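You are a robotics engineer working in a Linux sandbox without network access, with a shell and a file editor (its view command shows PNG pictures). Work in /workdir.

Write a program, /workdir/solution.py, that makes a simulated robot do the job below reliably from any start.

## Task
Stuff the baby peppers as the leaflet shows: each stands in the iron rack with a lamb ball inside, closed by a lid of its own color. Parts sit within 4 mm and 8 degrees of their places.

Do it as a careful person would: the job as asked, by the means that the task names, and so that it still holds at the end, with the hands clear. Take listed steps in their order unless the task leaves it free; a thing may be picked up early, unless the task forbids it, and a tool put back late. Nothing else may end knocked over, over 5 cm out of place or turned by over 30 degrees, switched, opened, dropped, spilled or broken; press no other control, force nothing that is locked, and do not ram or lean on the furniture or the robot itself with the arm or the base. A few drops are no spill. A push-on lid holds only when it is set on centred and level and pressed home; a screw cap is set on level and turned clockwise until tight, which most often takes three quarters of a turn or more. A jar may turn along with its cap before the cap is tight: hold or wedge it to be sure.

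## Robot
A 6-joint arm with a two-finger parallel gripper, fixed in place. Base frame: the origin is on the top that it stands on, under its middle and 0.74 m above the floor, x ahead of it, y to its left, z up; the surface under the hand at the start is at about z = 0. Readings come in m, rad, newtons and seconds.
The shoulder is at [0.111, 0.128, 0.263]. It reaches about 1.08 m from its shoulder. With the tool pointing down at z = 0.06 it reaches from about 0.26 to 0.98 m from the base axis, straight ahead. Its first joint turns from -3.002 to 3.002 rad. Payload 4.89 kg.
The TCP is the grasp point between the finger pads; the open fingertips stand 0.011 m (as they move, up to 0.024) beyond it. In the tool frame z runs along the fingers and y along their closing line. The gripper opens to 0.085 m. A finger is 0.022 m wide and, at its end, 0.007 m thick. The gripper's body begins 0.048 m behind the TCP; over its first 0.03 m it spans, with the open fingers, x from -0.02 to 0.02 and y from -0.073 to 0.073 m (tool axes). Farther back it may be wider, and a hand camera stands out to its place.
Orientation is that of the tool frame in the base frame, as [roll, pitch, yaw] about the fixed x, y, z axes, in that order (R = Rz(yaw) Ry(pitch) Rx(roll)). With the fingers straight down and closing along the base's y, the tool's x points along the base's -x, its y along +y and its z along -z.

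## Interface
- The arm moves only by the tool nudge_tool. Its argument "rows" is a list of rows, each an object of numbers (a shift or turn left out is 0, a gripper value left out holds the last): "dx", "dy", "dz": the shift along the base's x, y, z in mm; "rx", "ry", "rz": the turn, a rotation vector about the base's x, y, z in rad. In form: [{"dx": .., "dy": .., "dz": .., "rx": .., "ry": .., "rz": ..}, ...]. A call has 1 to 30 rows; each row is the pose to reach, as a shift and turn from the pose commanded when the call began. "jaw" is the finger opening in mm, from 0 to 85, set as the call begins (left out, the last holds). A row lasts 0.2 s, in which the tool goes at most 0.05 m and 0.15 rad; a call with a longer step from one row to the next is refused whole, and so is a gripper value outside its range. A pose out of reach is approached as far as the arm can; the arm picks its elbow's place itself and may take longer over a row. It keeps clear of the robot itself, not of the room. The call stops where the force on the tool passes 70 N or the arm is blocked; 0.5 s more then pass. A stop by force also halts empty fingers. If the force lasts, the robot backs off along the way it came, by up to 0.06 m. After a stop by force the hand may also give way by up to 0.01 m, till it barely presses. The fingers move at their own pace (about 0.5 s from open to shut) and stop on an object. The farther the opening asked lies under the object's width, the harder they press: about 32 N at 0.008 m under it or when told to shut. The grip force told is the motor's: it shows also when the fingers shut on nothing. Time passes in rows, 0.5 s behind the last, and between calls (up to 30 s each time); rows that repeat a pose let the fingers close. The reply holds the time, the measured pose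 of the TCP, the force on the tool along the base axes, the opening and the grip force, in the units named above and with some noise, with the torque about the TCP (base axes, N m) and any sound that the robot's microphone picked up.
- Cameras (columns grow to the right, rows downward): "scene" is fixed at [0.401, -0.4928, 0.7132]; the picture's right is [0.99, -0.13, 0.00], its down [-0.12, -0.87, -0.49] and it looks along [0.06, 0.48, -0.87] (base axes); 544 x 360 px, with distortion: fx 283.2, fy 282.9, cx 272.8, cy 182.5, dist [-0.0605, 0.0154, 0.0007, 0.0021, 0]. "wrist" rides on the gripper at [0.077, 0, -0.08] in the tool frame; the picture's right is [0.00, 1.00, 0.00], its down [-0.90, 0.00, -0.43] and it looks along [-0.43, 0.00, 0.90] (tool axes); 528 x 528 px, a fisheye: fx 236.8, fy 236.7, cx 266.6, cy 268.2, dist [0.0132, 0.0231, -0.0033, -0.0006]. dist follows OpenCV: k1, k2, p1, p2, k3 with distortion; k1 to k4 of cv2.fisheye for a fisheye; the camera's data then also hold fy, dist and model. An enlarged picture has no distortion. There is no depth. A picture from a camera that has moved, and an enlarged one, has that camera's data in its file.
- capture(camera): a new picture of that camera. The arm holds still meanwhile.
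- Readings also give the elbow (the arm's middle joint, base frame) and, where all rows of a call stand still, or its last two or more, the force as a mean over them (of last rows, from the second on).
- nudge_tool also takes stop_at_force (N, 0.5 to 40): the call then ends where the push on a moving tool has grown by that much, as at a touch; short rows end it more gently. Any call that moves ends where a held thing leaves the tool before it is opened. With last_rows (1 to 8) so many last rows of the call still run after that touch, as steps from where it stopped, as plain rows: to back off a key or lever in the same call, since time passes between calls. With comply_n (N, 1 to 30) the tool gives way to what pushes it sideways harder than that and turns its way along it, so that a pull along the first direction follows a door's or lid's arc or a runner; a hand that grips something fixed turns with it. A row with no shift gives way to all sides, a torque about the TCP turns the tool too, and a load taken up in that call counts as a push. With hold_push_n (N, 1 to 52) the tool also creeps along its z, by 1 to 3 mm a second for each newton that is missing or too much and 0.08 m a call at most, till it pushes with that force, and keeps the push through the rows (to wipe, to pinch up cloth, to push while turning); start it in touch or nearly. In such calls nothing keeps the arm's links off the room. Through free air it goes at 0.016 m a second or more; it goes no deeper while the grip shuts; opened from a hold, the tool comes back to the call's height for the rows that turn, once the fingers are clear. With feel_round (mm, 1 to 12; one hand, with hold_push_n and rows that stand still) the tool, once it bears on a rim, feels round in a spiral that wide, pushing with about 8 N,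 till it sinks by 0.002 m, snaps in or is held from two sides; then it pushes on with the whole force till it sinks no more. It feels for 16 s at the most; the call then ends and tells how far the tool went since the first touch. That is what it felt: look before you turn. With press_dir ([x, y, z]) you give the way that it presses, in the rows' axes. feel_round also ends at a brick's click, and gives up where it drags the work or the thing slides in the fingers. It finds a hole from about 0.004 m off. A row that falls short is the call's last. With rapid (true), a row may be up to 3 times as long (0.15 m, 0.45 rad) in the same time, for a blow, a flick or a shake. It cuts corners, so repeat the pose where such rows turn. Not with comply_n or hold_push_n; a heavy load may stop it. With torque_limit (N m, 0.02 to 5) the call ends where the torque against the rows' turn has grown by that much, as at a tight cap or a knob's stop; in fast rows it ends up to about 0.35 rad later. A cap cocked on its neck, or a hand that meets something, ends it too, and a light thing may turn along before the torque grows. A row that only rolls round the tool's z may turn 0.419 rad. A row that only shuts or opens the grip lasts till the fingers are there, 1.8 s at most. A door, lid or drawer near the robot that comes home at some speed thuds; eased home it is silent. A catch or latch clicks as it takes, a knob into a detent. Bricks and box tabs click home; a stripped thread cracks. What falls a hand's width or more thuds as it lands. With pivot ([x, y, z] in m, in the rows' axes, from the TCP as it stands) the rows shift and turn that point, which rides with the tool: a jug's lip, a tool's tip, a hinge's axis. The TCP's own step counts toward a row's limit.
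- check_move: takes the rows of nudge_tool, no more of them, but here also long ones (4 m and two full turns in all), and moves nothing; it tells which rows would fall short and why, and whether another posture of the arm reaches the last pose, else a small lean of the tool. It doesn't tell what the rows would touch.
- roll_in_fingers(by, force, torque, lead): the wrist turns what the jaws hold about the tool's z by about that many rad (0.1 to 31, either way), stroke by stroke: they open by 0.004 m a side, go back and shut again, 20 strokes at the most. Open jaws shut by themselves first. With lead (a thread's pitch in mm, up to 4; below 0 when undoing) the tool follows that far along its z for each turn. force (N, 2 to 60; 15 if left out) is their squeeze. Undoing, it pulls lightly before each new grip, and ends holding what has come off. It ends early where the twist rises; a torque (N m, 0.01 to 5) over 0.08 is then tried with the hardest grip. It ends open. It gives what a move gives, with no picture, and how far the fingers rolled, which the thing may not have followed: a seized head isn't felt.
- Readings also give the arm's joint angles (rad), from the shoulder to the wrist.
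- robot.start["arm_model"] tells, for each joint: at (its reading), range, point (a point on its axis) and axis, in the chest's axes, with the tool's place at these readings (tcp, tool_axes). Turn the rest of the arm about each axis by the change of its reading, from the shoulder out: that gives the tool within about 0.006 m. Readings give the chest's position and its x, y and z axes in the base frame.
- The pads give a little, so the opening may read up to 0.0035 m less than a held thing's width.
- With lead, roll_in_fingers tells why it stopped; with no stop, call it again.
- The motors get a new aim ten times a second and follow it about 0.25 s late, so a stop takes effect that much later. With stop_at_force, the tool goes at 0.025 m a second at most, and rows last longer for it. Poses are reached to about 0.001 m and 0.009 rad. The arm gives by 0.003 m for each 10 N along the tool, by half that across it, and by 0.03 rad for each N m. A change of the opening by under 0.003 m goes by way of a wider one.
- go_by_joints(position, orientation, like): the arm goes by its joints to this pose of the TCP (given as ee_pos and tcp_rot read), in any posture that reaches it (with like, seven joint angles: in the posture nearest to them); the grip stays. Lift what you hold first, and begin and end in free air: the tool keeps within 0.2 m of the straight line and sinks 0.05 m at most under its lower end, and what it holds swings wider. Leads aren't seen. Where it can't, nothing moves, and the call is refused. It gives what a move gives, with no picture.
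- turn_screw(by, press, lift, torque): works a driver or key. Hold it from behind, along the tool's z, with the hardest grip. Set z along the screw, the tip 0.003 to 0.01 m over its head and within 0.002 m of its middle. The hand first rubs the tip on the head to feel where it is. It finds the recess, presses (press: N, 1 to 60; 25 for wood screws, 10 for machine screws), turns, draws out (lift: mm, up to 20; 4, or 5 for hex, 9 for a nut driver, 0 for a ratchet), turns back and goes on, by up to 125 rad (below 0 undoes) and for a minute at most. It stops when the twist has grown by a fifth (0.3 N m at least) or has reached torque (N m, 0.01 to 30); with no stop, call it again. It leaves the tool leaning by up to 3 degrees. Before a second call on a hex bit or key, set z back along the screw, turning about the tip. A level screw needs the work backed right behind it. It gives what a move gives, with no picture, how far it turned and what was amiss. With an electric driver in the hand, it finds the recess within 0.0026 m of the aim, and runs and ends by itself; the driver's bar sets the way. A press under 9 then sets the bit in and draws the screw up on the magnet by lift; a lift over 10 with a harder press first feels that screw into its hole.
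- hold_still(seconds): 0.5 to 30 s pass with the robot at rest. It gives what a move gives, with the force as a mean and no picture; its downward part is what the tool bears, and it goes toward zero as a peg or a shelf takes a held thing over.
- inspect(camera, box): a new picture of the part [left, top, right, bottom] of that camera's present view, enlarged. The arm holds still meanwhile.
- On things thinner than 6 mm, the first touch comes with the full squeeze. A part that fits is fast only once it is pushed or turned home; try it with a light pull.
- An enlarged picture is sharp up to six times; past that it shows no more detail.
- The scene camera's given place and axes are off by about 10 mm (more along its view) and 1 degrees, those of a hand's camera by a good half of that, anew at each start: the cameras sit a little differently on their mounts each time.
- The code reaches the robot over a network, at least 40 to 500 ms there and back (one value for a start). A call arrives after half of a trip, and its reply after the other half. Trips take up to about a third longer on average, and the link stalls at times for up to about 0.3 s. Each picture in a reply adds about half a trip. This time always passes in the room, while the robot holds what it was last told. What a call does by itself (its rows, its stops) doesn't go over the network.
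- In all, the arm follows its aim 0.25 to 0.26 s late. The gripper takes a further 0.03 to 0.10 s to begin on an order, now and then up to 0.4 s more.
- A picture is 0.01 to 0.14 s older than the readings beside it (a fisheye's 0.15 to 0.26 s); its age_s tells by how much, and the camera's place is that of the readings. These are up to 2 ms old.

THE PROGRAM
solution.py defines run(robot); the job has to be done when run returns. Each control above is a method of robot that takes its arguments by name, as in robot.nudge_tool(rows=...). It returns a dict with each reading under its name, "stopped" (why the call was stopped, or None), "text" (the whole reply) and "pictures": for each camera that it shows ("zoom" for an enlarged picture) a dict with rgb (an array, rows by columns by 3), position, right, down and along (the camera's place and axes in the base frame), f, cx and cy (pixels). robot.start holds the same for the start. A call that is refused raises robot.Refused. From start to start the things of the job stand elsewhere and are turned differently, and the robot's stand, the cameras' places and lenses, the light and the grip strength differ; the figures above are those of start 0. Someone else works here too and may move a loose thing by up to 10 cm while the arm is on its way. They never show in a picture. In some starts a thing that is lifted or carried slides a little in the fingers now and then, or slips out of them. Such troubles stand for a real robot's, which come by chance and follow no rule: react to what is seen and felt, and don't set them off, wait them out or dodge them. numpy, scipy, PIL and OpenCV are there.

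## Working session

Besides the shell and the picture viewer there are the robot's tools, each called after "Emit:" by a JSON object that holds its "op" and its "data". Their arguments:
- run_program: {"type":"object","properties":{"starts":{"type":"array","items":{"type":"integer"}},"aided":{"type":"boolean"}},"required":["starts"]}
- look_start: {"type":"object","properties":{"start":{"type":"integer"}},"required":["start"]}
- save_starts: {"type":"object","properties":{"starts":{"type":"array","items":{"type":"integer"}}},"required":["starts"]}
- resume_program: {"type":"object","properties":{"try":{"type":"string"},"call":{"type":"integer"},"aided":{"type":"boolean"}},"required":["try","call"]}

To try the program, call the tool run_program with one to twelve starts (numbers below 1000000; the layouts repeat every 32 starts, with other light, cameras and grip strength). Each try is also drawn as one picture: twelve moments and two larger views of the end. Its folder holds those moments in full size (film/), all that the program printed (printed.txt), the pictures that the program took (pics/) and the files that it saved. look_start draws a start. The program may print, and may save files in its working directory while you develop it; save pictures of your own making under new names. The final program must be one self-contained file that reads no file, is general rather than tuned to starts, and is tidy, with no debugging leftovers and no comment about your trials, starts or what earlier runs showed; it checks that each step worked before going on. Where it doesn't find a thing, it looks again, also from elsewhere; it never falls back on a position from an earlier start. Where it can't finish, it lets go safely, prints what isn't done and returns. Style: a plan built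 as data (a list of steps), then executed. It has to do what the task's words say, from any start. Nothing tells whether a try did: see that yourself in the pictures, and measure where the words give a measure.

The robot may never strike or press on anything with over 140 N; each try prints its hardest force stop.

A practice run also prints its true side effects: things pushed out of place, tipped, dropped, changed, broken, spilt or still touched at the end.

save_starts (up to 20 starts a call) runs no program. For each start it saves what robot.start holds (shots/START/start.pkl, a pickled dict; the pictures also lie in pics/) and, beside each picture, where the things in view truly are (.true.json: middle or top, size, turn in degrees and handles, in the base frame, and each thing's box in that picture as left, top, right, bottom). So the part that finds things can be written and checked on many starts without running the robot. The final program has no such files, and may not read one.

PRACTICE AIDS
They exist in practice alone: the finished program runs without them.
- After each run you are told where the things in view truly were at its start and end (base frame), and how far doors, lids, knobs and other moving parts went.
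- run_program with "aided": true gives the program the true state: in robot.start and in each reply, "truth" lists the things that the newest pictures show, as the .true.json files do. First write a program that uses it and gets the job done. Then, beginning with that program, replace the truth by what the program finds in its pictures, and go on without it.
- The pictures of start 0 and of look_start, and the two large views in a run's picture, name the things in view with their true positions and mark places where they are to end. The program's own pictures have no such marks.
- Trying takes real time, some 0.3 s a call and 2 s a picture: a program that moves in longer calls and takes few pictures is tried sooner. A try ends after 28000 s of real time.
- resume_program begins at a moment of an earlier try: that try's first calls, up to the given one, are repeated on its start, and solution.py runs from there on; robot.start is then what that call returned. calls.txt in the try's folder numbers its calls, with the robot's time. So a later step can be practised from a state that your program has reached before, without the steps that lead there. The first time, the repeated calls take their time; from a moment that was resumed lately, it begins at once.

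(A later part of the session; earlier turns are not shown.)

Emit:
{"op": "run_program", "data": {"starts": [88,89,90,91,92,93,94,95,114,110,99,103]}}

```text
start 88: the program ran to its end; ended at 616 s after 356 calls; force stops 0; side effects: none; picture: runs/027_start88/film.png
truly, at the start (base frame, m): iron pepper rack middle [0.293, 0.633, 0.016], turned 45.0 degrees; red baby pepper middle [0.134, 0.492, 0.026], turned 39.0 degrees; lamb ball middle [0.146, 0.689, 0.02], turned -135.0 degrees; red pepper lid middle [0.332, 0.963, 0.02], turned 17.0 degrees; yellow baby pepper middle [0.005, 0.561, 0.026], turned 106.0 degrees; lamb ball middle [0.192, 0.735, 0.02], turned -85.0 degrees; yellow pepper lid middle [0.576, 0.637, 0.02], turned -26.0 degrees; green baby pepper middle [0.16, 0.392, 0.026], turned 52.0 degrees; lamb ball middle [0.291, 0.81, 0.016], turned 29.0 degrees; green pepper lid middle [0.4, 0.906, 0.02], turned -47.0 degrees; green baby pepper middle [0.074, 0.622, 0.026], turned -63.0 degrees; lamb ball middle [0.11, 0.726, 0.02], turned 15.0 degrees; green pepper lid middle [0.473, 0.729, 0.02], turned 9.0 degrees; yellow baby pepper middle [0.375, 0.463, 0.026], turned -122.0 degrees; lamb ball middle [0.155, 0.771, 0.02], turned 65.0 degrees; yellow pepper lid middle [0.349, 0.85, 0.02], turned 77.0 degrees
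truly, at the end (base frame, m): iron pepper rack middle [0.293, 0.633, 0.016], turned 45.0 degrees; red baby pepper middle [0.321, 0.716, 0.032], turned 45.0 degrees; red pepper lid middle [0.321, 0.715, 0.072], turned -45.0 degrees; yellow baby pepper middle [0.267, 0.661, 0.032], turned 46.0 degrees; yellow pepper lid middle [0.266, 0.66, 0.072], turned 45.0 degrees; green baby pepper middle [0.21, 0.607, 0.032], turned 43.0 degrees; green pepper lid middle [0.377, 0.66, 0.072], turned -45.0 degrees; green baby pepper middle [0.375, 0.661, 0.032], turned -135.0 degrees; green pepper lid middle [0.211, 0.606, 0.072], turned 46.0 degrees; yellow baby pepper middle [0.322, 0.605, 0.032], turned -46.0 degrees; yellow pepper lid middle [0.322, 0.605, 0.072], turned 45.0 degrees; red baby pepper middle [0.267, 0.549, 0.032], turned -137.0 degrees; red pepper lid middle [0.267, 0.548, 0.072], turned 136.0 degrees; meatball dish middle [0.173, 0.753, 0.005], turned 45.0 degrees; leaflet middle [0.037, 0.886, 0.133], turned 42.0 degrees
red lid at hole 3: it is not where it was
All six peppers are stuffed and closed.

start 89: the program ran to its end; ended at 655 s after 365 calls; force stops 0; side effects: none; picture: runs/027_start89/film.png
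truly, at the start (base frame, m): iron pepper rack middle [0.605, 0.24, 0.016], turned 0.0 degrees; red baby pepper middle [0.403, 0.229, 0.026], turned 117.0 degrees; lamb ball middle [0.532, 0.378, 0.02], turned -176.0 degrees; red pepper lid middle [0.898, 0.383, 0.02], turned -156.0 degrees; yellow baby pepper middle [0.333, 0.381, 0.026], turned -156.0 degrees; lamb ball middle [0.596, 0.381, 0.02], turned -126.0 degrees; yellow pepper lid middle [0.746, 0.049, 0.02], turned 35.0 degrees; green baby pepper middle [0.334, 0.048, 0.026], turned -174.0 degrees; lamb ball middle [0.66, 0.385, 0.02], turned -76.0 degrees; green pepper lid middle [0.875, 0.26, 0.02], turned -79.0 degrees; green baby pepper middle [0.42, 0.329, 0.026], turned 163.0 degrees; lamb ball middle [0.529, 0.429, 0.02], turned -26.0 degrees; green pepper lid middle [0.801, 0.247, 0.02], turned 104.0 degrees; yellow baby pepper middle [0.461, 0.066, 0.026], turned -54.0 degrees; lamb ball middle [0.593, 0.433, 0.02], turned 24.0 degrees; yellow pepper lid middle [0.791, 0.338, 0.02], turned 123.0 degrees
truly, at the end (base frame, m): iron pepper rack middle [0.605, 0.24, 0.016], turned 0.0 degrees; red baby pepper middle [0.683, 0.28, 0.032], turned 91.0 degrees; red pepper lid middle [0.683, 0.278, 0.072], turned 180.0 degrees; yellow baby pepper middle [0.605, 0.202, 0.032], turned 89.0 degrees; yellow pepper lid middle [0.605, 0.2, 0.072], turned 90.0 degrees; green baby pepper middle [0.527, 0.277, 0.032], turned 178.0 degrees; green pepper lid middle [0.682, 0.201, 0.072], turned -89.0 degrees; green baby pepper middle [0.683, 0.2, 0.032], turned 180.0 degrees; green pepper lid middle [0.527, 0.277, 0.072], turned 90.0 degrees; yellow baby pepper middle [0.605, 0.279, 0.032], turned -2.0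 degrees; yellow pepper lid middle [0.605, 0.279, 0.072], turned 90.0 degrees; red baby pepper middle [0.526, 0.2, 0.032], turned 90.0 degrees; red pepper lid middle [0.525, 0.2, 0.072], turned -180.0 degrees; meatball dish middle [0.595, 0.407, 0.005], turned 4.0 degrees; leaflet middle [0.569, 0.591, 0.133], turned 1.0 degrees
green pepper at hole 6: it is not where it was
All six peppers are stuffed and closed.

start 90: the program ran to its end; ended at 573 s after 321 calls; force stops 0; side effects: none; picture: runs/027_start90/film.png
truly, at the start (base frame, m): iron pepper rack middle [0.295, 0.626, 0.016], turned 41.0 degrees; red baby pepper middle [0.103, 0.54, 0.026], turned -136.0 degrees; lamb ball middle [0.146, 0.689, 0.02], turned -135.0 degrees; red pepper lid middle [0.397, 0.916, 0.02], turned 151.0 degrees; yellow baby pepper middle [0.013, 0.516, 0.026], turned -106.0 degrees; lamb ball middle [0.192, 0.735, 0.02], turned -85.0 degrees; yellow pepper lid middle [0.466, 0.737, 0.02], turned 146.0 degrees; green baby pepper middle [0.346, 0.382, 0.026], turned -22.0 degrees; lamb ball middle [0.255, 0.779, 0.02], turned 20.0 degrees; green pepper lid middle [0.462, 0.84, 0.02], turned -36.0 degrees; green baby pepper middle [0.035, 0.654, 0.026], turned -142.0 degrees; lamb ball middle [0.11, 0.726, 0.02], turned 15.0 degrees; green pepper lid middle [0.363, 0.829, 0.02], turned 51.0 degrees; yellow baby pepper middle [0.145, 0.468, 0.026], turned 4.0 degrees; lamb ball middle [0.155, 0.771, 0.02], turned 65.0 degrees; yellow pepper lid middle [0.285, 0.876, 0.02], turned 88.0 degrees
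truly, at the end (base frame, m): iron pepper rack middle [0.295, 0.626, 0.016], turned 41.0 degrees; red baby pepper middle [0.327, 0.708, 0.032], turned -140.0 degrees; red pepper lid middle [0.327, 0.707, 0.072], turned 131.0 degrees; yellow baby pepper middle [0.32, 0.596, 0.032], turned -139.0 degrees; yellow pepper lid middle [0.319, 0.596, 0.072], turned 131.0 degrees; green baby pepper middle [0.379, 0.647, 0.032], turned 42.0 degrees; green pepper lid middle [0.379, 0.648, 0.072], turned -47.0 degrees; green baby pepper middle [0.212, 0.604, 0.032], turned 132.0 degrees; green pepper lid middle [0.211, 0.605, 0.072], turned 42.0 degrees; yellow baby pepper middle [0.269, 0.654, 0.032], turned 41.0 degrees; yellow pepper lid middle [0.269, 0.654, 0.072], turned 41.0 degrees; red baby pepper middle [0.262, 0.546, 0.032], turned -139.0 degrees; red pepper lid middle [0.263, 0.546, 0.072], turned 41.0 degrees; meatball dish middle [0.172, 0.753, 0.005], turned 45.0 degrees; leaflet middle [0.049, 0.909, 0.133], turned 48.0 degrees
All six peppers are stuffed and closed.

start 91: the program ran to its end; ended at 535 s after 340 calls; force stops 0; side effects: none; picture: runs/027_start91/film.png
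truly, at the start (base frame, m): iron pepper rack middle [0.607, 0.216, 0.016], turned 4.0 degrees; red baby pepper middle [0.398, 0.251, 0.026], turned -95.0 degrees; lamb ball middle [0.478, 0.368, 0.018], turned -112.0 degrees; red pepper lid middle [0.858, 0.451, 0.02], turned 113.0 degrees; yellow baby pepper middle [0.323, 0.424, 0.026], turned -122.0 degrees; lamb ball middle [0.556, 0.357, 0.02], turned 61.0 degrees; yellow pepper lid middle [0.798, 0.19, 0.02], turned -127.0 degrees; green baby pepper middle [0.291, 0.137, 0.026], turned -163.0 degrees; lamb ball middle [0.657, 0.368, 0.02], turned -78.0 degrees; green pepper lid middle [0.879, 0.36, 0.02], turned -85.0 degrees; green baby pepper middle [0.406, 0.354, 0.026], turned -63.0 degrees; lamb ball middle [0.433, 0.457, 0.016], turned -152.0 degrees; green pepper lid middle [0.798, 0.3, 0.02], turned -12.0 degrees; yellow baby pepper middle [0.483, 0.048, 0.026], turned -112.0 degrees; lamb ball middle [0.591, 0.417, 0.02], turned 22.0 degrees; yellow pepper lid middle [0.87, 0.285, 0.02], turned -179.0 degrees
truly, at the end (base frame, m): iron pepper rack middle [0.607, 0.216, 0.016], turned 4.0 degrees; red baby pepper middle [0.682, 0.262, 0.032], turned -86.0 degrees; red pepper lid middle [0.682, 0.262, 0.072], turned 92.0 degrees; yellow baby pepper middle [0.604, 0.255, 0.032], turned -87.0 degrees; yellow pepper lid middle [0.611, 0.177, 0.072], turned -85.0 degrees; green baby pepper middle [0.527, 0.25, 0.032], turned -176.0 degrees; green pepper lid middle [0.686, 0.183, 0.072], turned -85.0 degrees; green baby pepper middle [0.687, 0.183, 0.032], turned -86.0 degrees; green pepper lid middle [0.527, 0.25, 0.072], turned 5.0 degrees; yellow baby pepper middle [0.609, 0.177, 0.032],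 turned -86.0 degrees; yellow pepper lid middle [0.602, 0.255, 0.072], turned -176.0 degrees; red baby pepper middle [0.532, 0.173, 0.032], turned 5.0 degrees; red pepper lid middle [0.531, 0.173, 0.072], turned 93.0 degrees; meatball dish middle [0.594, 0.402, 0.005], turned 4.0 degrees; leaflet middle [0.591, 0.604, 0.133], turned 2.0 degrees
All six peppers are stuffed and closed.

start 92: the program ran to its end; ended at 547 s after 328 calls; force stops 0; side effects: none; picture: runs/027_start92/film.png
truly, at the start (base frame, m): iron pepper rack middle [0.6, 0.211, 0.016], turned -3.0 degrees; red baby pepper middle [0.399, 0.281, 0.026], turned 179.0 degrees; lamb ball middle [0.51, 0.359, 0.02], turned 179.0 degrees; red pepper lid middle [0.899, 0.381, 0.02], turned -171.0 degrees; yellow baby pepper middle [0.326, 0.389, 0.026], turned -147.0 degrees; lamb ball middle [0.574, 0.358, 0.02], turned -131.0 degrees; yellow pepper lid middle [0.807, 0.132, 0.02], turned 171.0 degrees; green baby pepper middle [0.287, 0.142, 0.026], turned 11.0 degrees; lamb ball middle [0.638, 0.358, 0.02], turned -81.0 degrees; green pepper lid middle [0.881, 0.286, 0.02], turned -64.0 degrees; green baby pepper middle [0.425, 0.398, 0.026], turned -82.0 degrees; lamb ball middle [0.511, 0.411, 0.02], turned -31.0 degrees; green pepper lid middle [0.797, 0.214, 0.02], turned 21.0 degrees; yellow baby pepper middle [0.401, 0.17, 0.026], turned -37.0 degrees; lamb ball middle [0.597, 0.415, 0.02], turned 105.0 degrees; yellow pepper lid middle [0.816, 0.405, 0.02], turned 31.0 degrees
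truly, at the end (base frame, m): iron pepper rack middle [0.6, 0.211, 0.016], turned -3.0 degrees; red baby pepper middle [0.68, 0.246, 0.032], turned 176.0 degrees; red pepper lid middle [0.682, 0.245, 0.072], turned 177.0 degrees; yellow baby pepper middle [0.604, 0.25, 0.032], turned -94.0 degrees; yellow pepper lid middle [0.597, 0.172, 0.072], turned 177.0 degrees; green baby pepper middle [0.525, 0.253, 0.032], turned -1.0 degrees; green pepper lid middle [0.675, 0.166, 0.072], turned -90.0 degrees; green baby pepper middle [0.676, 0.167, 0.032], turned -93.0 degrees; green pepper lid middle [0.524, 0.253, 0.072], turned -4.0 degrees; yellow baby pepper middle [0.598, 0.171, 0.032], turned -3.0 degrees; yellow pepper lid middle [0.603, 0.249, 0.072], turned -4.0 degrees; red baby pepper middle [0.52, 0.176, 0.032], turned -4.0 degrees; red pepper lid middle [0.519, 0.176, 0.072], turned -2.0 degrees; meatball dish middle [0.574, 0.384, 0.005], turned -1.0 degrees; leaflet middle [0.584, 0.606, 0.133], turned -4.0 degrees
All six peppers are stuffed and closed.

start 93: the program ran to its end; ended at 652 s after 339 calls; force stops 0; side effects: none; picture: runs/027_start93/film.png
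truly, at the start (base frame, m): iron pepper rack middle [0.605, 0.24, 0.016], turned 0.0 degrees; red baby pepper middle [0.426, 0.332, 0.026], turned -175.0 degrees; lamb ball middle [0.529, 0.381, 0.02], turned 178.0 degrees; red pepper lid middle [0.871, 0.435, 0.02], turned -22.0 degrees; yellow baby pepper middle [0.331, 0.307, 0.026], turned -147.0 degrees; lamb ball middle [0.593, 0.379, 0.02], turned -132.0 degrees; yellow pepper lid middle [0.698, 0.069, 0.02], turned 141.0 degrees; green baby pepper middle [0.38, 0.222, 0.026], turned 59.0 degrees; lamb ball middle [0.657, 0.376, 0.02], turned -82.0 degrees; green pepper lid middle [0.903, 0.211, 0.02], turned 11.0 degrees; green baby pepper middle [0.431, 0.438, 0.026], turned 93.0 degrees; lamb ball middle [0.531, 0.433, 0.02], turned -32.0 degrees; green pepper lid middle [0.822, 0.297, 0.02], turned -31.0 degrees; yellow baby pepper middle [0.462, 0.083, 0.026], turned -29.0 degrees; lamb ball middle [0.595, 0.431, 0.02], turned 18.0 degrees; yellow pepper lid middle [0.763, 0.4, 0.02], turned -39.0 degrees
truly, at the end (base frame, m): iron pepper rack middle [0.605, 0.24, 0.016], turned 0.0 degrees; red baby pepper middle [0.683, 0.278, 0.032], turned -179.0 degrees; red pepper lid middle [0.682, 0.278, 0.072], turned 1.0 degrees; yellow baby pepper middle [0.604, 0.278, 0.032], turned -180.0 degrees; yellow pepper lid middle [0.606, 0.2, 0.072], turned -179.0 degrees; green baby pepper middle [0.683, 0.202, 0.032], turned 90.0 degrees; green pepper lid middle [0.683, 0.202, 0.072], turned -1.0 degrees; green baby pepper middle [0.527, 0.278, 0.032], turned 2.0 degrees; green pepper lid middle [0.526, 0.279, 0.072], turned 0.0 degrees; yellow baby pepper middle [0.605, 0.2, 0.032], turned 1.0 degrees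; yellow pepper lid middle [0.605, 0.279, 0.072], turned 0.0 degrees; red baby pepper middle [0.525, 0.201, 0.032], turned -90.0 degrees; red pepper lid middle [0.526, 0.201, 0.072], turned 0.0 degrees; meatball dish middle [0.594, 0.405, 0.005], turned -2.0 degrees; leaflet middle [0.677, 0.609, 0.133], turned 3.0 degrees
red pepper at hole 3: it is not where it was
All six peppers are stuffed and closed.

start 94: the program ran to its end; ended at 548 s after 338 calls; force stops 0; side effects: none; picture: runs/027_start94/film.png
truly, at the start (base frame, m): iron pepper rack middle [0.562, -0.213, 0.016], turned -45.0 degrees; red baby pepper middle [0.422, -0.084, 0.026], turned 124.0 degrees; lamb ball middle [0.619, -0.076, 0.02], turned 135.0 degrees; red pepper lid middle [0.92, -0.236, 0.02], turned 86.0 degrees; yellow baby pepper middle [0.506, 0.102, 0.026], turned -2.0 degrees; lamb ball middle [0.664, -0.121, 0.02], turned -175.0 degrees; yellow pepper lid middle [0.565, -0.407, 0.02], turned -16.0 degrees; green baby pepper middle [0.251, -0.109, 0.026], turned -136.0 degrees; lamb ball middle [0.709, -0.166, 0.02], turned -125.0 degrees; green pepper lid middle [0.846, -0.329, 0.02], turned 119.0 degrees; green baby pepper middle [0.574, 0.024, 0.026], turned -52.0 degrees; lamb ball middle [0.655, -0.039, 0.02], turned -75.0 degrees; green pepper lid middle [0.661, -0.368, 0.02], turned -56.0 degrees; yellow baby pepper middle [0.336, -0.139, 0.026], turned 12.0 degrees; lamb ball middle [0.701, -0.084, 0.02], turned -25.0 degrees; yellow pepper lid middle [0.777, -0.265, 0.02], turned -42.0 degrees
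truly, at the end (base frame, m): iron pepper rack middle [0.562, -0.213, 0.016], turned -45.0 degrees; red baby pepper middle [0.644, -0.241, 0.032], turned 135.0 degrees; red pepper lid middle [0.645, -0.24, 0.072], turned 47.0 degrees; yellow baby pepper middle [0.59, -0.184, 0.032], turned -45.0 degrees; yellow pepper lid middle [0.535, -0.24, 0.072], turned -45.0 degrees; green baby pepper middle [0.534, -0.13, 0.032], turned -133.0 degrees; green pepper lid middle [0.591, -0.296, 0.072], turned 136.0 degrees; green baby pepper middle [0.59, -0.297, 0.032], turned -135.0 degrees; green pepper lid middle [0.534, -0.13, 0.072], turned -44.0 degrees; yellow baby pepper middle [0.535, -0.24, 0.032], turned 44.0 degrees; yellow pepper lid middle [0.591, -0.185, 0.072], turned -45.0 degrees; red baby pepper middle [0.481, -0.185, 0.032], turned -135.0 degrees; red pepper lid middle [0.481, -0.184, 0.072], turned 45.0 degrees; meatball dish middle [0.682, -0.103, 0.005], turned -45.0 degrees; leaflet middle [0.806, 0.05, 0.133], turned -50.0 degrees
All six peppers are stuffed and closed.

start 95: the program ran to its end; ended at 568 s after 343 calls; force stops 0; side effects: none; picture: runs/027_start95/film.png
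truly, at the start (base frame, m): iron pepper rack middle [0.301, 0.628, 0.016], turned 41.0 degrees; red baby pepper middle [0.134, 0.517, 0.026], turned -146.0 degrees; lamb ball middle [0.158, 0.689, 0.02], turned -134.0 degrees; red pepper lid middle [0.344, 0.948, 0.02], turned -39.0 degrees; yellow baby pepper middle [-0.005, 0.528, 0.026], turned -110.0 degrees; lamb ball middle [0.203, 0.735, 0.02], turned -84.0 degrees; yellow pepper lid middle [0.475, 0.597, 0.02], turned -81.0 degrees; green baby pepper middle [0.214, 0.244, 0.026], turned 52.0 degrees; lamb ball middle [0.247, 0.781, 0.02], turned -34.0 degrees; green pepper lid middle [0.475, 0.852, 0.02], turned -21.0 degrees; green baby pepper middle [0.082, 0.617, 0.026], turned 11.0 degrees; lamb ball middle [0.121, 0.725, 0.02], turned 16.0 degrees; green pepper lid middle [0.403, 0.82, 0.02], turned 46.0 degrees; yellow baby pepper middle [0.157, 0.437, 0.026], turned 50.0 degrees; lamb ball middle [0.166, 0.771, 0.02], turned 66.0 degrees; yellow pepper lid middle [0.274, 0.876, 0.02], turned -84.0 degrees
truly, at the end (base frame, m): iron pepper rack middle [0.301, 0.628, 0.016], turned 41.0 degrees; red baby pepper middle [0.334, 0.709, 0.032], turned -139.0 degrees; red pepper lid middle [0.335, 0.71, 0.072], turned -51.0 degrees; yellow baby pepper middle [0.327, 0.598, 0.032], turned -139.0 degrees; yellow pepper lid middle [0.328, 0.599, 0.072], turned -51.0 degrees; green baby pepper middle [0.216, 0.608, 0.032], turned 40.0 degrees; green pepper lid middle [0.385, 0.649, 0.072], turned -49.0 degrees; green baby pepper middle [0.385, 0.649, 0.032], turned -50.0 degrees; green pepper lid middle [0.217, 0.607, 0.072], turned 42.0 degrees; yellow baby pepper middle [0.276, 0.658, 0.032],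 turned 41.0 degrees; yellow pepper lid middle [0.276, 0.658, 0.072], turned -49.0 degrees; red baby pepper middle [0.27, 0.547, 0.032], turned 42.0 degrees; red pepper lid middle [0.27, 0.547, 0.072], turned 40.0 degrees; meatball dish middle [0.188, 0.75, 0.005], turned 46.0 degrees; leaflet middle [-0.011, 0.844, 0.133], turned 49.0 degrees
All six peppers are stuffed and closed.

start 114: the program ran to its end; ended at 654 s after 353 calls; force stops 0; side effects: none; picture: runs/027_start114/film.png
truly, at the start (base frame, m): iron pepper rack middle [0.655, 0.24, 0.016], turned 0.0 degrees; red baby pepper middle [0.459, 0.31, 0.026], turned -180.0 degrees; lamb ball middle [0.591, 0.384, 0.02], turned 180.0 degrees; red pepper lid middle [0.879, 0.421, 0.02], turned -112.0 degrees; yellow baby pepper middle [0.371, 0.466, 0.026], turned 132.0 degrees; lamb ball middle [0.655, 0.384, 0.02], turned -130.0 degrees; yellow pepper lid middle [0.796, 0.094, 0.02], turned 172.0 degrees; green baby pepper middle [0.326, 0.087, 0.026], turned 124.0 degrees; lamb ball middle [0.719, 0.384, 0.02], turned -80.0 degrees; green pepper lid middle [0.935, 0.267, 0.02], turned -88.0 degrees; green baby pepper middle [0.357, 0.373, 0.026], turned -180.0 degrees; lamb ball middle [0.572, 0.448, 0.02], turned 126.0 degrees; green pepper lid middle [0.84, 0.303, 0.02], turned -8.0 degrees; yellow baby pepper middle [0.432, 0.209, 0.026], turned -60.0 degrees; lamb ball middle [0.655, 0.436, 0.02], turned 20.0 degrees; yellow pepper lid middle [0.797, 0.378, 0.02], turned 93.0 degrees
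truly, at the end (base frame, m): iron pepper rack middle [0.655, 0.24, 0.016], turned 0.0 degrees; red baby pepper middle [0.732, 0.278, 0.032], turned -179.0 degrees; red pepper lid middle [0.732, 0.277, 0.072], turned -90.0 degrees; yellow baby pepper middle [0.655, 0.279, 0.032], turned 90.0 degrees; yellow pepper lid middle [0.655, 0.201, 0.072], turned -180.0 degrees; green baby pepper middle [0.577, 0.279, 0.032], turned -180.0 degrees; green pepper lid middle [0.732, 0.2, 0.072], turned -93.0 degrees; green baby pepper middle [0.733, 0.2, 0.032], turned 179.0 degrees; green pepper lid middle [0.578, 0.279, 0.072], turned 0.0 degrees; yellow baby pepper middle [0.655, 0.2, 0.032], turned -90.0 degrees; yellow pepper lid middle [0.656, 0.279, 0.072], turned 89.0 degrees; red baby pepper middle [0.577, 0.201, 0.032], turned 0.0 degrees; red pepper lid middle [0.576, 0.201, 0.072], turned -180.0 degrees; meatball dish middle [0.657, 0.408, 0.005], turned 0.0 degrees; leaflet middle [0.669, 0.604, 0.133], turned 1.0 degrees
All six peppers are stuffed and closed.

start 110: the program ran to its end; ended at 579 s after 342 calls; force stops 0; side effects: none; picture: runs/027_start110/film.png
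truly, at the start (base frame, m): iron pepper rack middle [0.329, 0.668, 0.016], turned 45.0 degrees; red baby pepper middle [0.191, 0.543, 0.026], turned 162.0 degrees; lamb ball middle [0.182, 0.725, 0.02], turned -135.0 degrees; red pepper lid middle [0.422, 0.949, 0.02], turned -117.0 degrees; yellow baby pepper middle [0.011, 0.661, 0.026], turned -129.0 degrees; lamb ball middle [0.227, 0.77, 0.02], turned -85.0 degrees; yellow pepper lid middle [0.575, 0.677, 0.02], turned -85.0 degrees; green baby pepper middle [0.209, 0.367, 0.026], turned 96.0 degrees; lamb ball middle [0.272, 0.815, 0.02], turned -35.0 degrees; green pepper lid middle [0.514, 0.899, 0.02], turned -5.0 degrees; green baby pepper middle [0.059, 0.583, 0.026], turned 82.0 degrees; lamb ball middle [0.081, 0.704, 0.016], turned 117.0 degrees; green pepper lid middle [0.446, 0.829, 0.02], turned 18.0 degrees; yellow baby pepper middle [0.326, 0.417, 0.026], turned 91.0 degrees; lamb ball middle [0.19, 0.807, 0.02], turned 65.0 degrees; yellow pepper lid middle [0.345, 0.871, 0.02], turned -166.0 degrees
truly, at the end (base frame, m): iron pepper rack middle [0.329, 0.668, 0.016], turned 45.0 degrees; red baby pepper middle [0.357, 0.751, 0.032], turned 134.0 degrees; red pepper lid middle [0.356, 0.749, 0.072], turned -136.0 degrees; yellow baby pepper middle [0.356, 0.641, 0.032], turned 136.0 degrees; yellow pepper lid middle [0.356, 0.64, 0.072], turned -45.0 degrees; green baby pepper middle [0.247, 0.64, 0.032], turned 135.0 degrees; green pepper lid middle [0.412, 0.696, 0.072], turned -45.0 degrees; green baby pepper middle [0.412, 0.697, 0.032], turned 135.0 degrees; green pepper lid middle [0.246, 0.64, 0.072], turned 46.0 degrees; yellow baby pepper middle [0.301, 0.696, 0.032], turned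 135.0 degrees; yellow pepper lid middle [0.301, 0.696, 0.072], turned -134.0 degrees; red baby pepper middle [0.302, 0.587, 0.032], turned 45.0 degrees; red pepper lid middle [0.301, 0.586, 0.072], turned -44.0 degrees; meatball dish middle [0.208, 0.789, 0.005], turned 45.0 degrees; leaflet middle [0.064, 0.921, 0.133], turned 46.0 degrees
lamb ball at hole 5: it is not where it was
All six peppers are stuffed and closed.

start 99: the program ran to its end; ended at 598 s after 325 calls; force stops 0; side effects: none; picture: runs/027_start99/film.png
truly, at the start (base frame, m): iron pepper rack middle [0.562, -0.223, 0.016], turned -45.0 degrees; red baby pepper middle [0.412, -0.097, 0.026], turned 145.0 degrees; lamb ball middle [0.576, -0.029, 0.016], turned 68.0 degrees; red pepper lid middle [0.843, -0.335, 0.02], turned 123.0 degrees; yellow baby pepper middle [0.585, 0.111, 0.026], turned -151.0 degrees; lamb ball middle [0.669, -0.138, 0.02], turned -178.0 degrees; yellow pepper lid middle [0.392, -0.425, 0.02], turned 79.0 degrees; green baby pepper middle [0.249, -0.091, 0.026], turned -73.0 degrees; lamb ball middle [0.712, -0.185, 0.02], turned -128.0 degrees; green pepper lid middle [0.778, -0.393, 0.02], turned -119.0 degrees; green baby pepper middle [0.478, -0.029, 0.026], turned -153.0 degrees; lamb ball middle [0.528, 0.042, 0.016], turned -156.0 degrees; green pepper lid middle [0.709, -0.354, 0.02], turned -64.0 degrees; yellow baby pepper middle [0.354, -0.221, 0.026], turned 24.0 degrees; lamb ball middle [0.686, -0.067, 0.02], turned 29.0 degrees; yellow pepper lid middle [0.825, -0.234, 0.02], turned -38.0 degrees
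truly, at the end (base frame, m): iron pepper rack middle [0.562, -0.223, 0.016], turned -45.0 degrees; red baby pepper middle [0.644, -0.251, 0.032], turned 134.0 degrees; red pepper lid middle [0.644, -0.25, 0.072], turned 136.0 degrees; yellow baby pepper middle [0.59, -0.196, 0.032], turned 135.0 degrees; yellow pepper lid middle [0.534, -0.25, 0.072], turned 135.0 degrees; green baby pepper middle [0.534, -0.139, 0.032], turned -45.0 degrees; green pepper lid middle [0.59, -0.306, 0.072], turned -135.0 degrees; green baby pepper middle [0.59, -0.306, 0.032], turned -135.0 degrees; green pepper lid middle [0.534, -0.139, 0.072], turned -44.0 degrees; yellow baby pepper middle [0.535, -0.25, 0.032], turned 45.0 degrees; yellow pepper lid middle [0.59, -0.196, 0.072], turned -44.0 degrees; red baby pepper middle [0.48, -0.196, 0.032], turned 44.0 degrees; red pepper lid middle [0.479, -0.196, 0.072], turned 47.0 degrees; meatball dish middle [0.688, -0.12, 0.005], turned -48.0 degrees; leaflet middle [0.873, -0.035, 0.133], turned -48.0 degrees
All six peppers are stuffed and closed.

start 103: the program ran to its end; ended at 602 s after 356 calls; force stops 0; side effects: none; picture: runs/027_start103/film.png
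truly, at the start (base frame, m): iron pepper rack middle [0.609, 0.241, 0.016], turned -1.0 degrees; red baby pepper middle [0.396, 0.193, 0.026], turned 173.0 degrees; lamb ball middle [0.529, 0.383, 0.02], turned 177.0 degrees; red pepper lid middle [0.882, 0.375, 0.02], turned -25.0 degrees; yellow baby pepper middle [0.313, 0.361, 0.026], turned -145.0 degrees; lamb ball middle [0.599, 0.366, 0.02], turned 177.0 degrees; yellow pepper lid middle [0.8, 0.137, 0.02], turned -116.0 degrees; green baby pepper middle [0.526, -0.017, 0.026], turned 82.0 degrees; lamb ball middle [0.656, 0.376, 0.02], turned -83.0 degrees; green pepper lid middle [0.878, 0.278, 0.02], turned -87.0 degrees; green baby pepper middle [0.422, 0.422, 0.026], turned -73.0 degrees; lamb ball middle [0.531, 0.435, 0.02], turned -33.0 degrees; green pepper lid middle [0.796, 0.257, 0.02], turned -18.0 degrees; yellow baby pepper middle [0.593, 0.099, 0.026], turned -174.0 degrees; lamb ball middle [0.595, 0.431, 0.02], turned 17.0 degrees; yellow pepper lid middle [0.757, 0.384, 0.02], turned -142.0 degrees
truly, at the end (base frame, m): iron pepper rack middle [0.609, 0.241, 0.016], turned -1.0 degrees; red baby pepper middle [0.687, 0.28, 0.032], turned -180.0 degrees; red pepper lid middle [0.687, 0.28, 0.072], turned -1.0 degrees; yellow baby pepper middle [0.608, 0.204, 0.032], turned 179.0 degrees; yellow pepper lid middle [0.608, 0.202, 0.072], turned -90.0 degrees; green baby pepper middle [0.686, 0.2, 0.032], turned 179.0 degrees; green pepper lid middle [0.685, 0.201, 0.072], turned -90.0 degrees; green baby pepper middle [0.532, 0.281, 0.032], turned 179.0 degrees; green pepper lid middle [0.531, 0.282, 0.072], turned -1.0 degrees; yellow baby pepper middle [0.609, 0.281, 0.032],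 turned 180.0 degrees; yellow pepper lid middle [0.61, 0.28, 0.072], turned 179.0 degrees; red baby pepper middle [0.529, 0.204, 0.032], turned -1.0 degrees; red pepper lid middle [0.53, 0.204, 0.072], turned 88.0 degrees; meatball dish middle [0.594, 0.406, 0.005], turned -3.0 degrees; leaflet middle [0.563, 0.6, 0.133], turned -3.0 degrees
yellow pepper at hole 2: it is not where it was
All six peppers are stuffed and closed.
```

```bash
cd /workdir && ls -la solution.py && wc -l solution.py && ls -d runs/027_* && grep -nE "truth|open\(|imwrite|pickle|imread" solution.py; python3 - <<'E'
import glob, cv2, numpy as np
fs=sorted(glob.glob('runs/027_start*/film.png'))
print(fs)
ims=[]
for f in fs:
    im=cv2.imread(f); print(im.shape)
    c=im[600:1000,760:1160].copy()
    cv2.putText(c,f.split('/')[1],(5,20),0,0.6,(0,0,255),2)
    ims.append(c)
rows=[np.hstack(ims[i:i+4]) for i in range(0,12,4)]
cv2.imwrite('/tmp/end027.png',np.vstack(rows))
E
```

```text
-rw-r--r-- 1 agent agent 69838 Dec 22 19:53 solution.py
1438 solution.py
runs/027_start103
runs/027_start110
runs/027_start114
runs/027_start88
runs/027_start89
runs/027_start90
runs/027_start91
runs/027_start92
runs/027_start93
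runs/027_start94
runs/027_start95
runs/027_start99
['runs/027_start103/film.png', 'runs/027_start110/film.png', 'runs/027_start114/film.png', 'runs/027_start88/film.png', 'runs/027_start89/film.png', 'runs/027_start90/film.png', 'runs/027_start91/film.png', 'runs/027_start92/film.png', 'runs/027_start93/film.png', 'runs/027_start94/film.png', 'runs/027_start95/film.png', 'runs/027_start99/film.png']
(1000, 1280, 3)
(1000, 1280, 3)
(1000, 1280, 3)
(1000, 1280, 3)
(1000, 1280, 3)
(1000, 1280, 3)
(1000, 1280, 3)
(1000, 1280, 3)
(1000, 1280, 3)
(1000, 1280, 3)
(1000, 1280, 3)
(1000, 1280, 3)
```

View /tmp/end027.png

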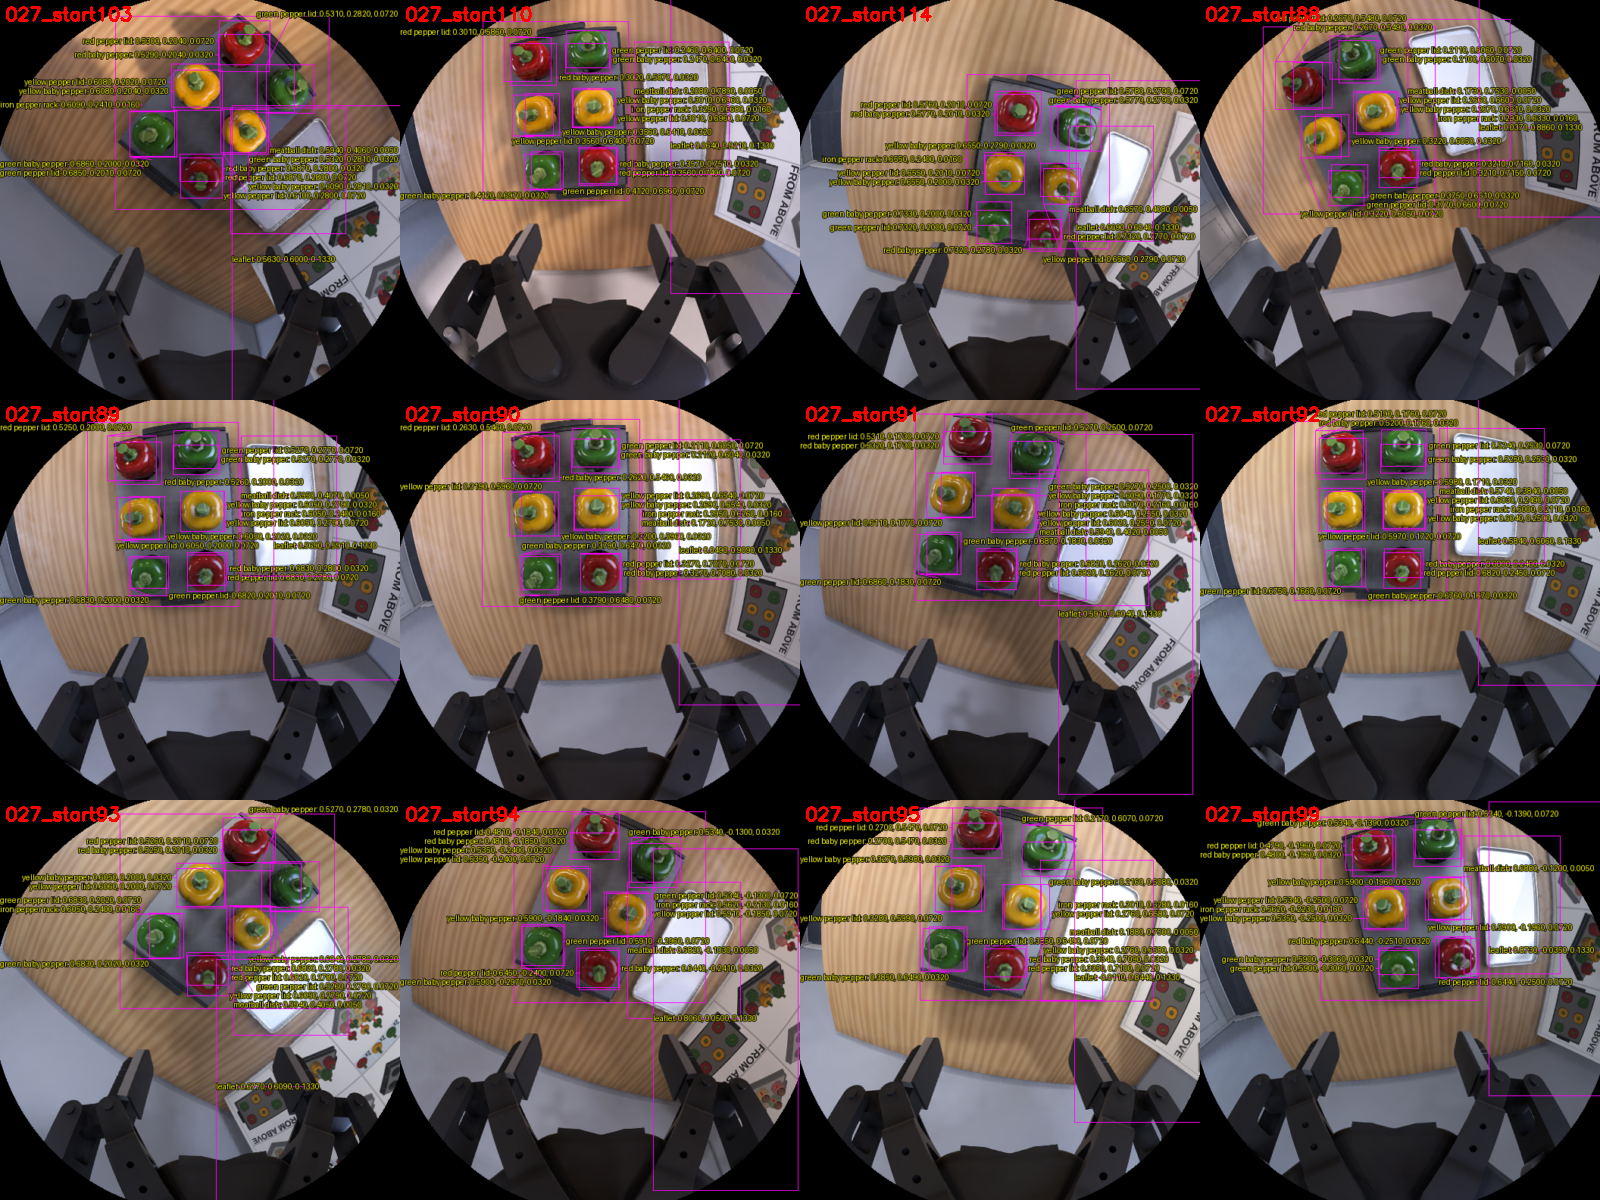

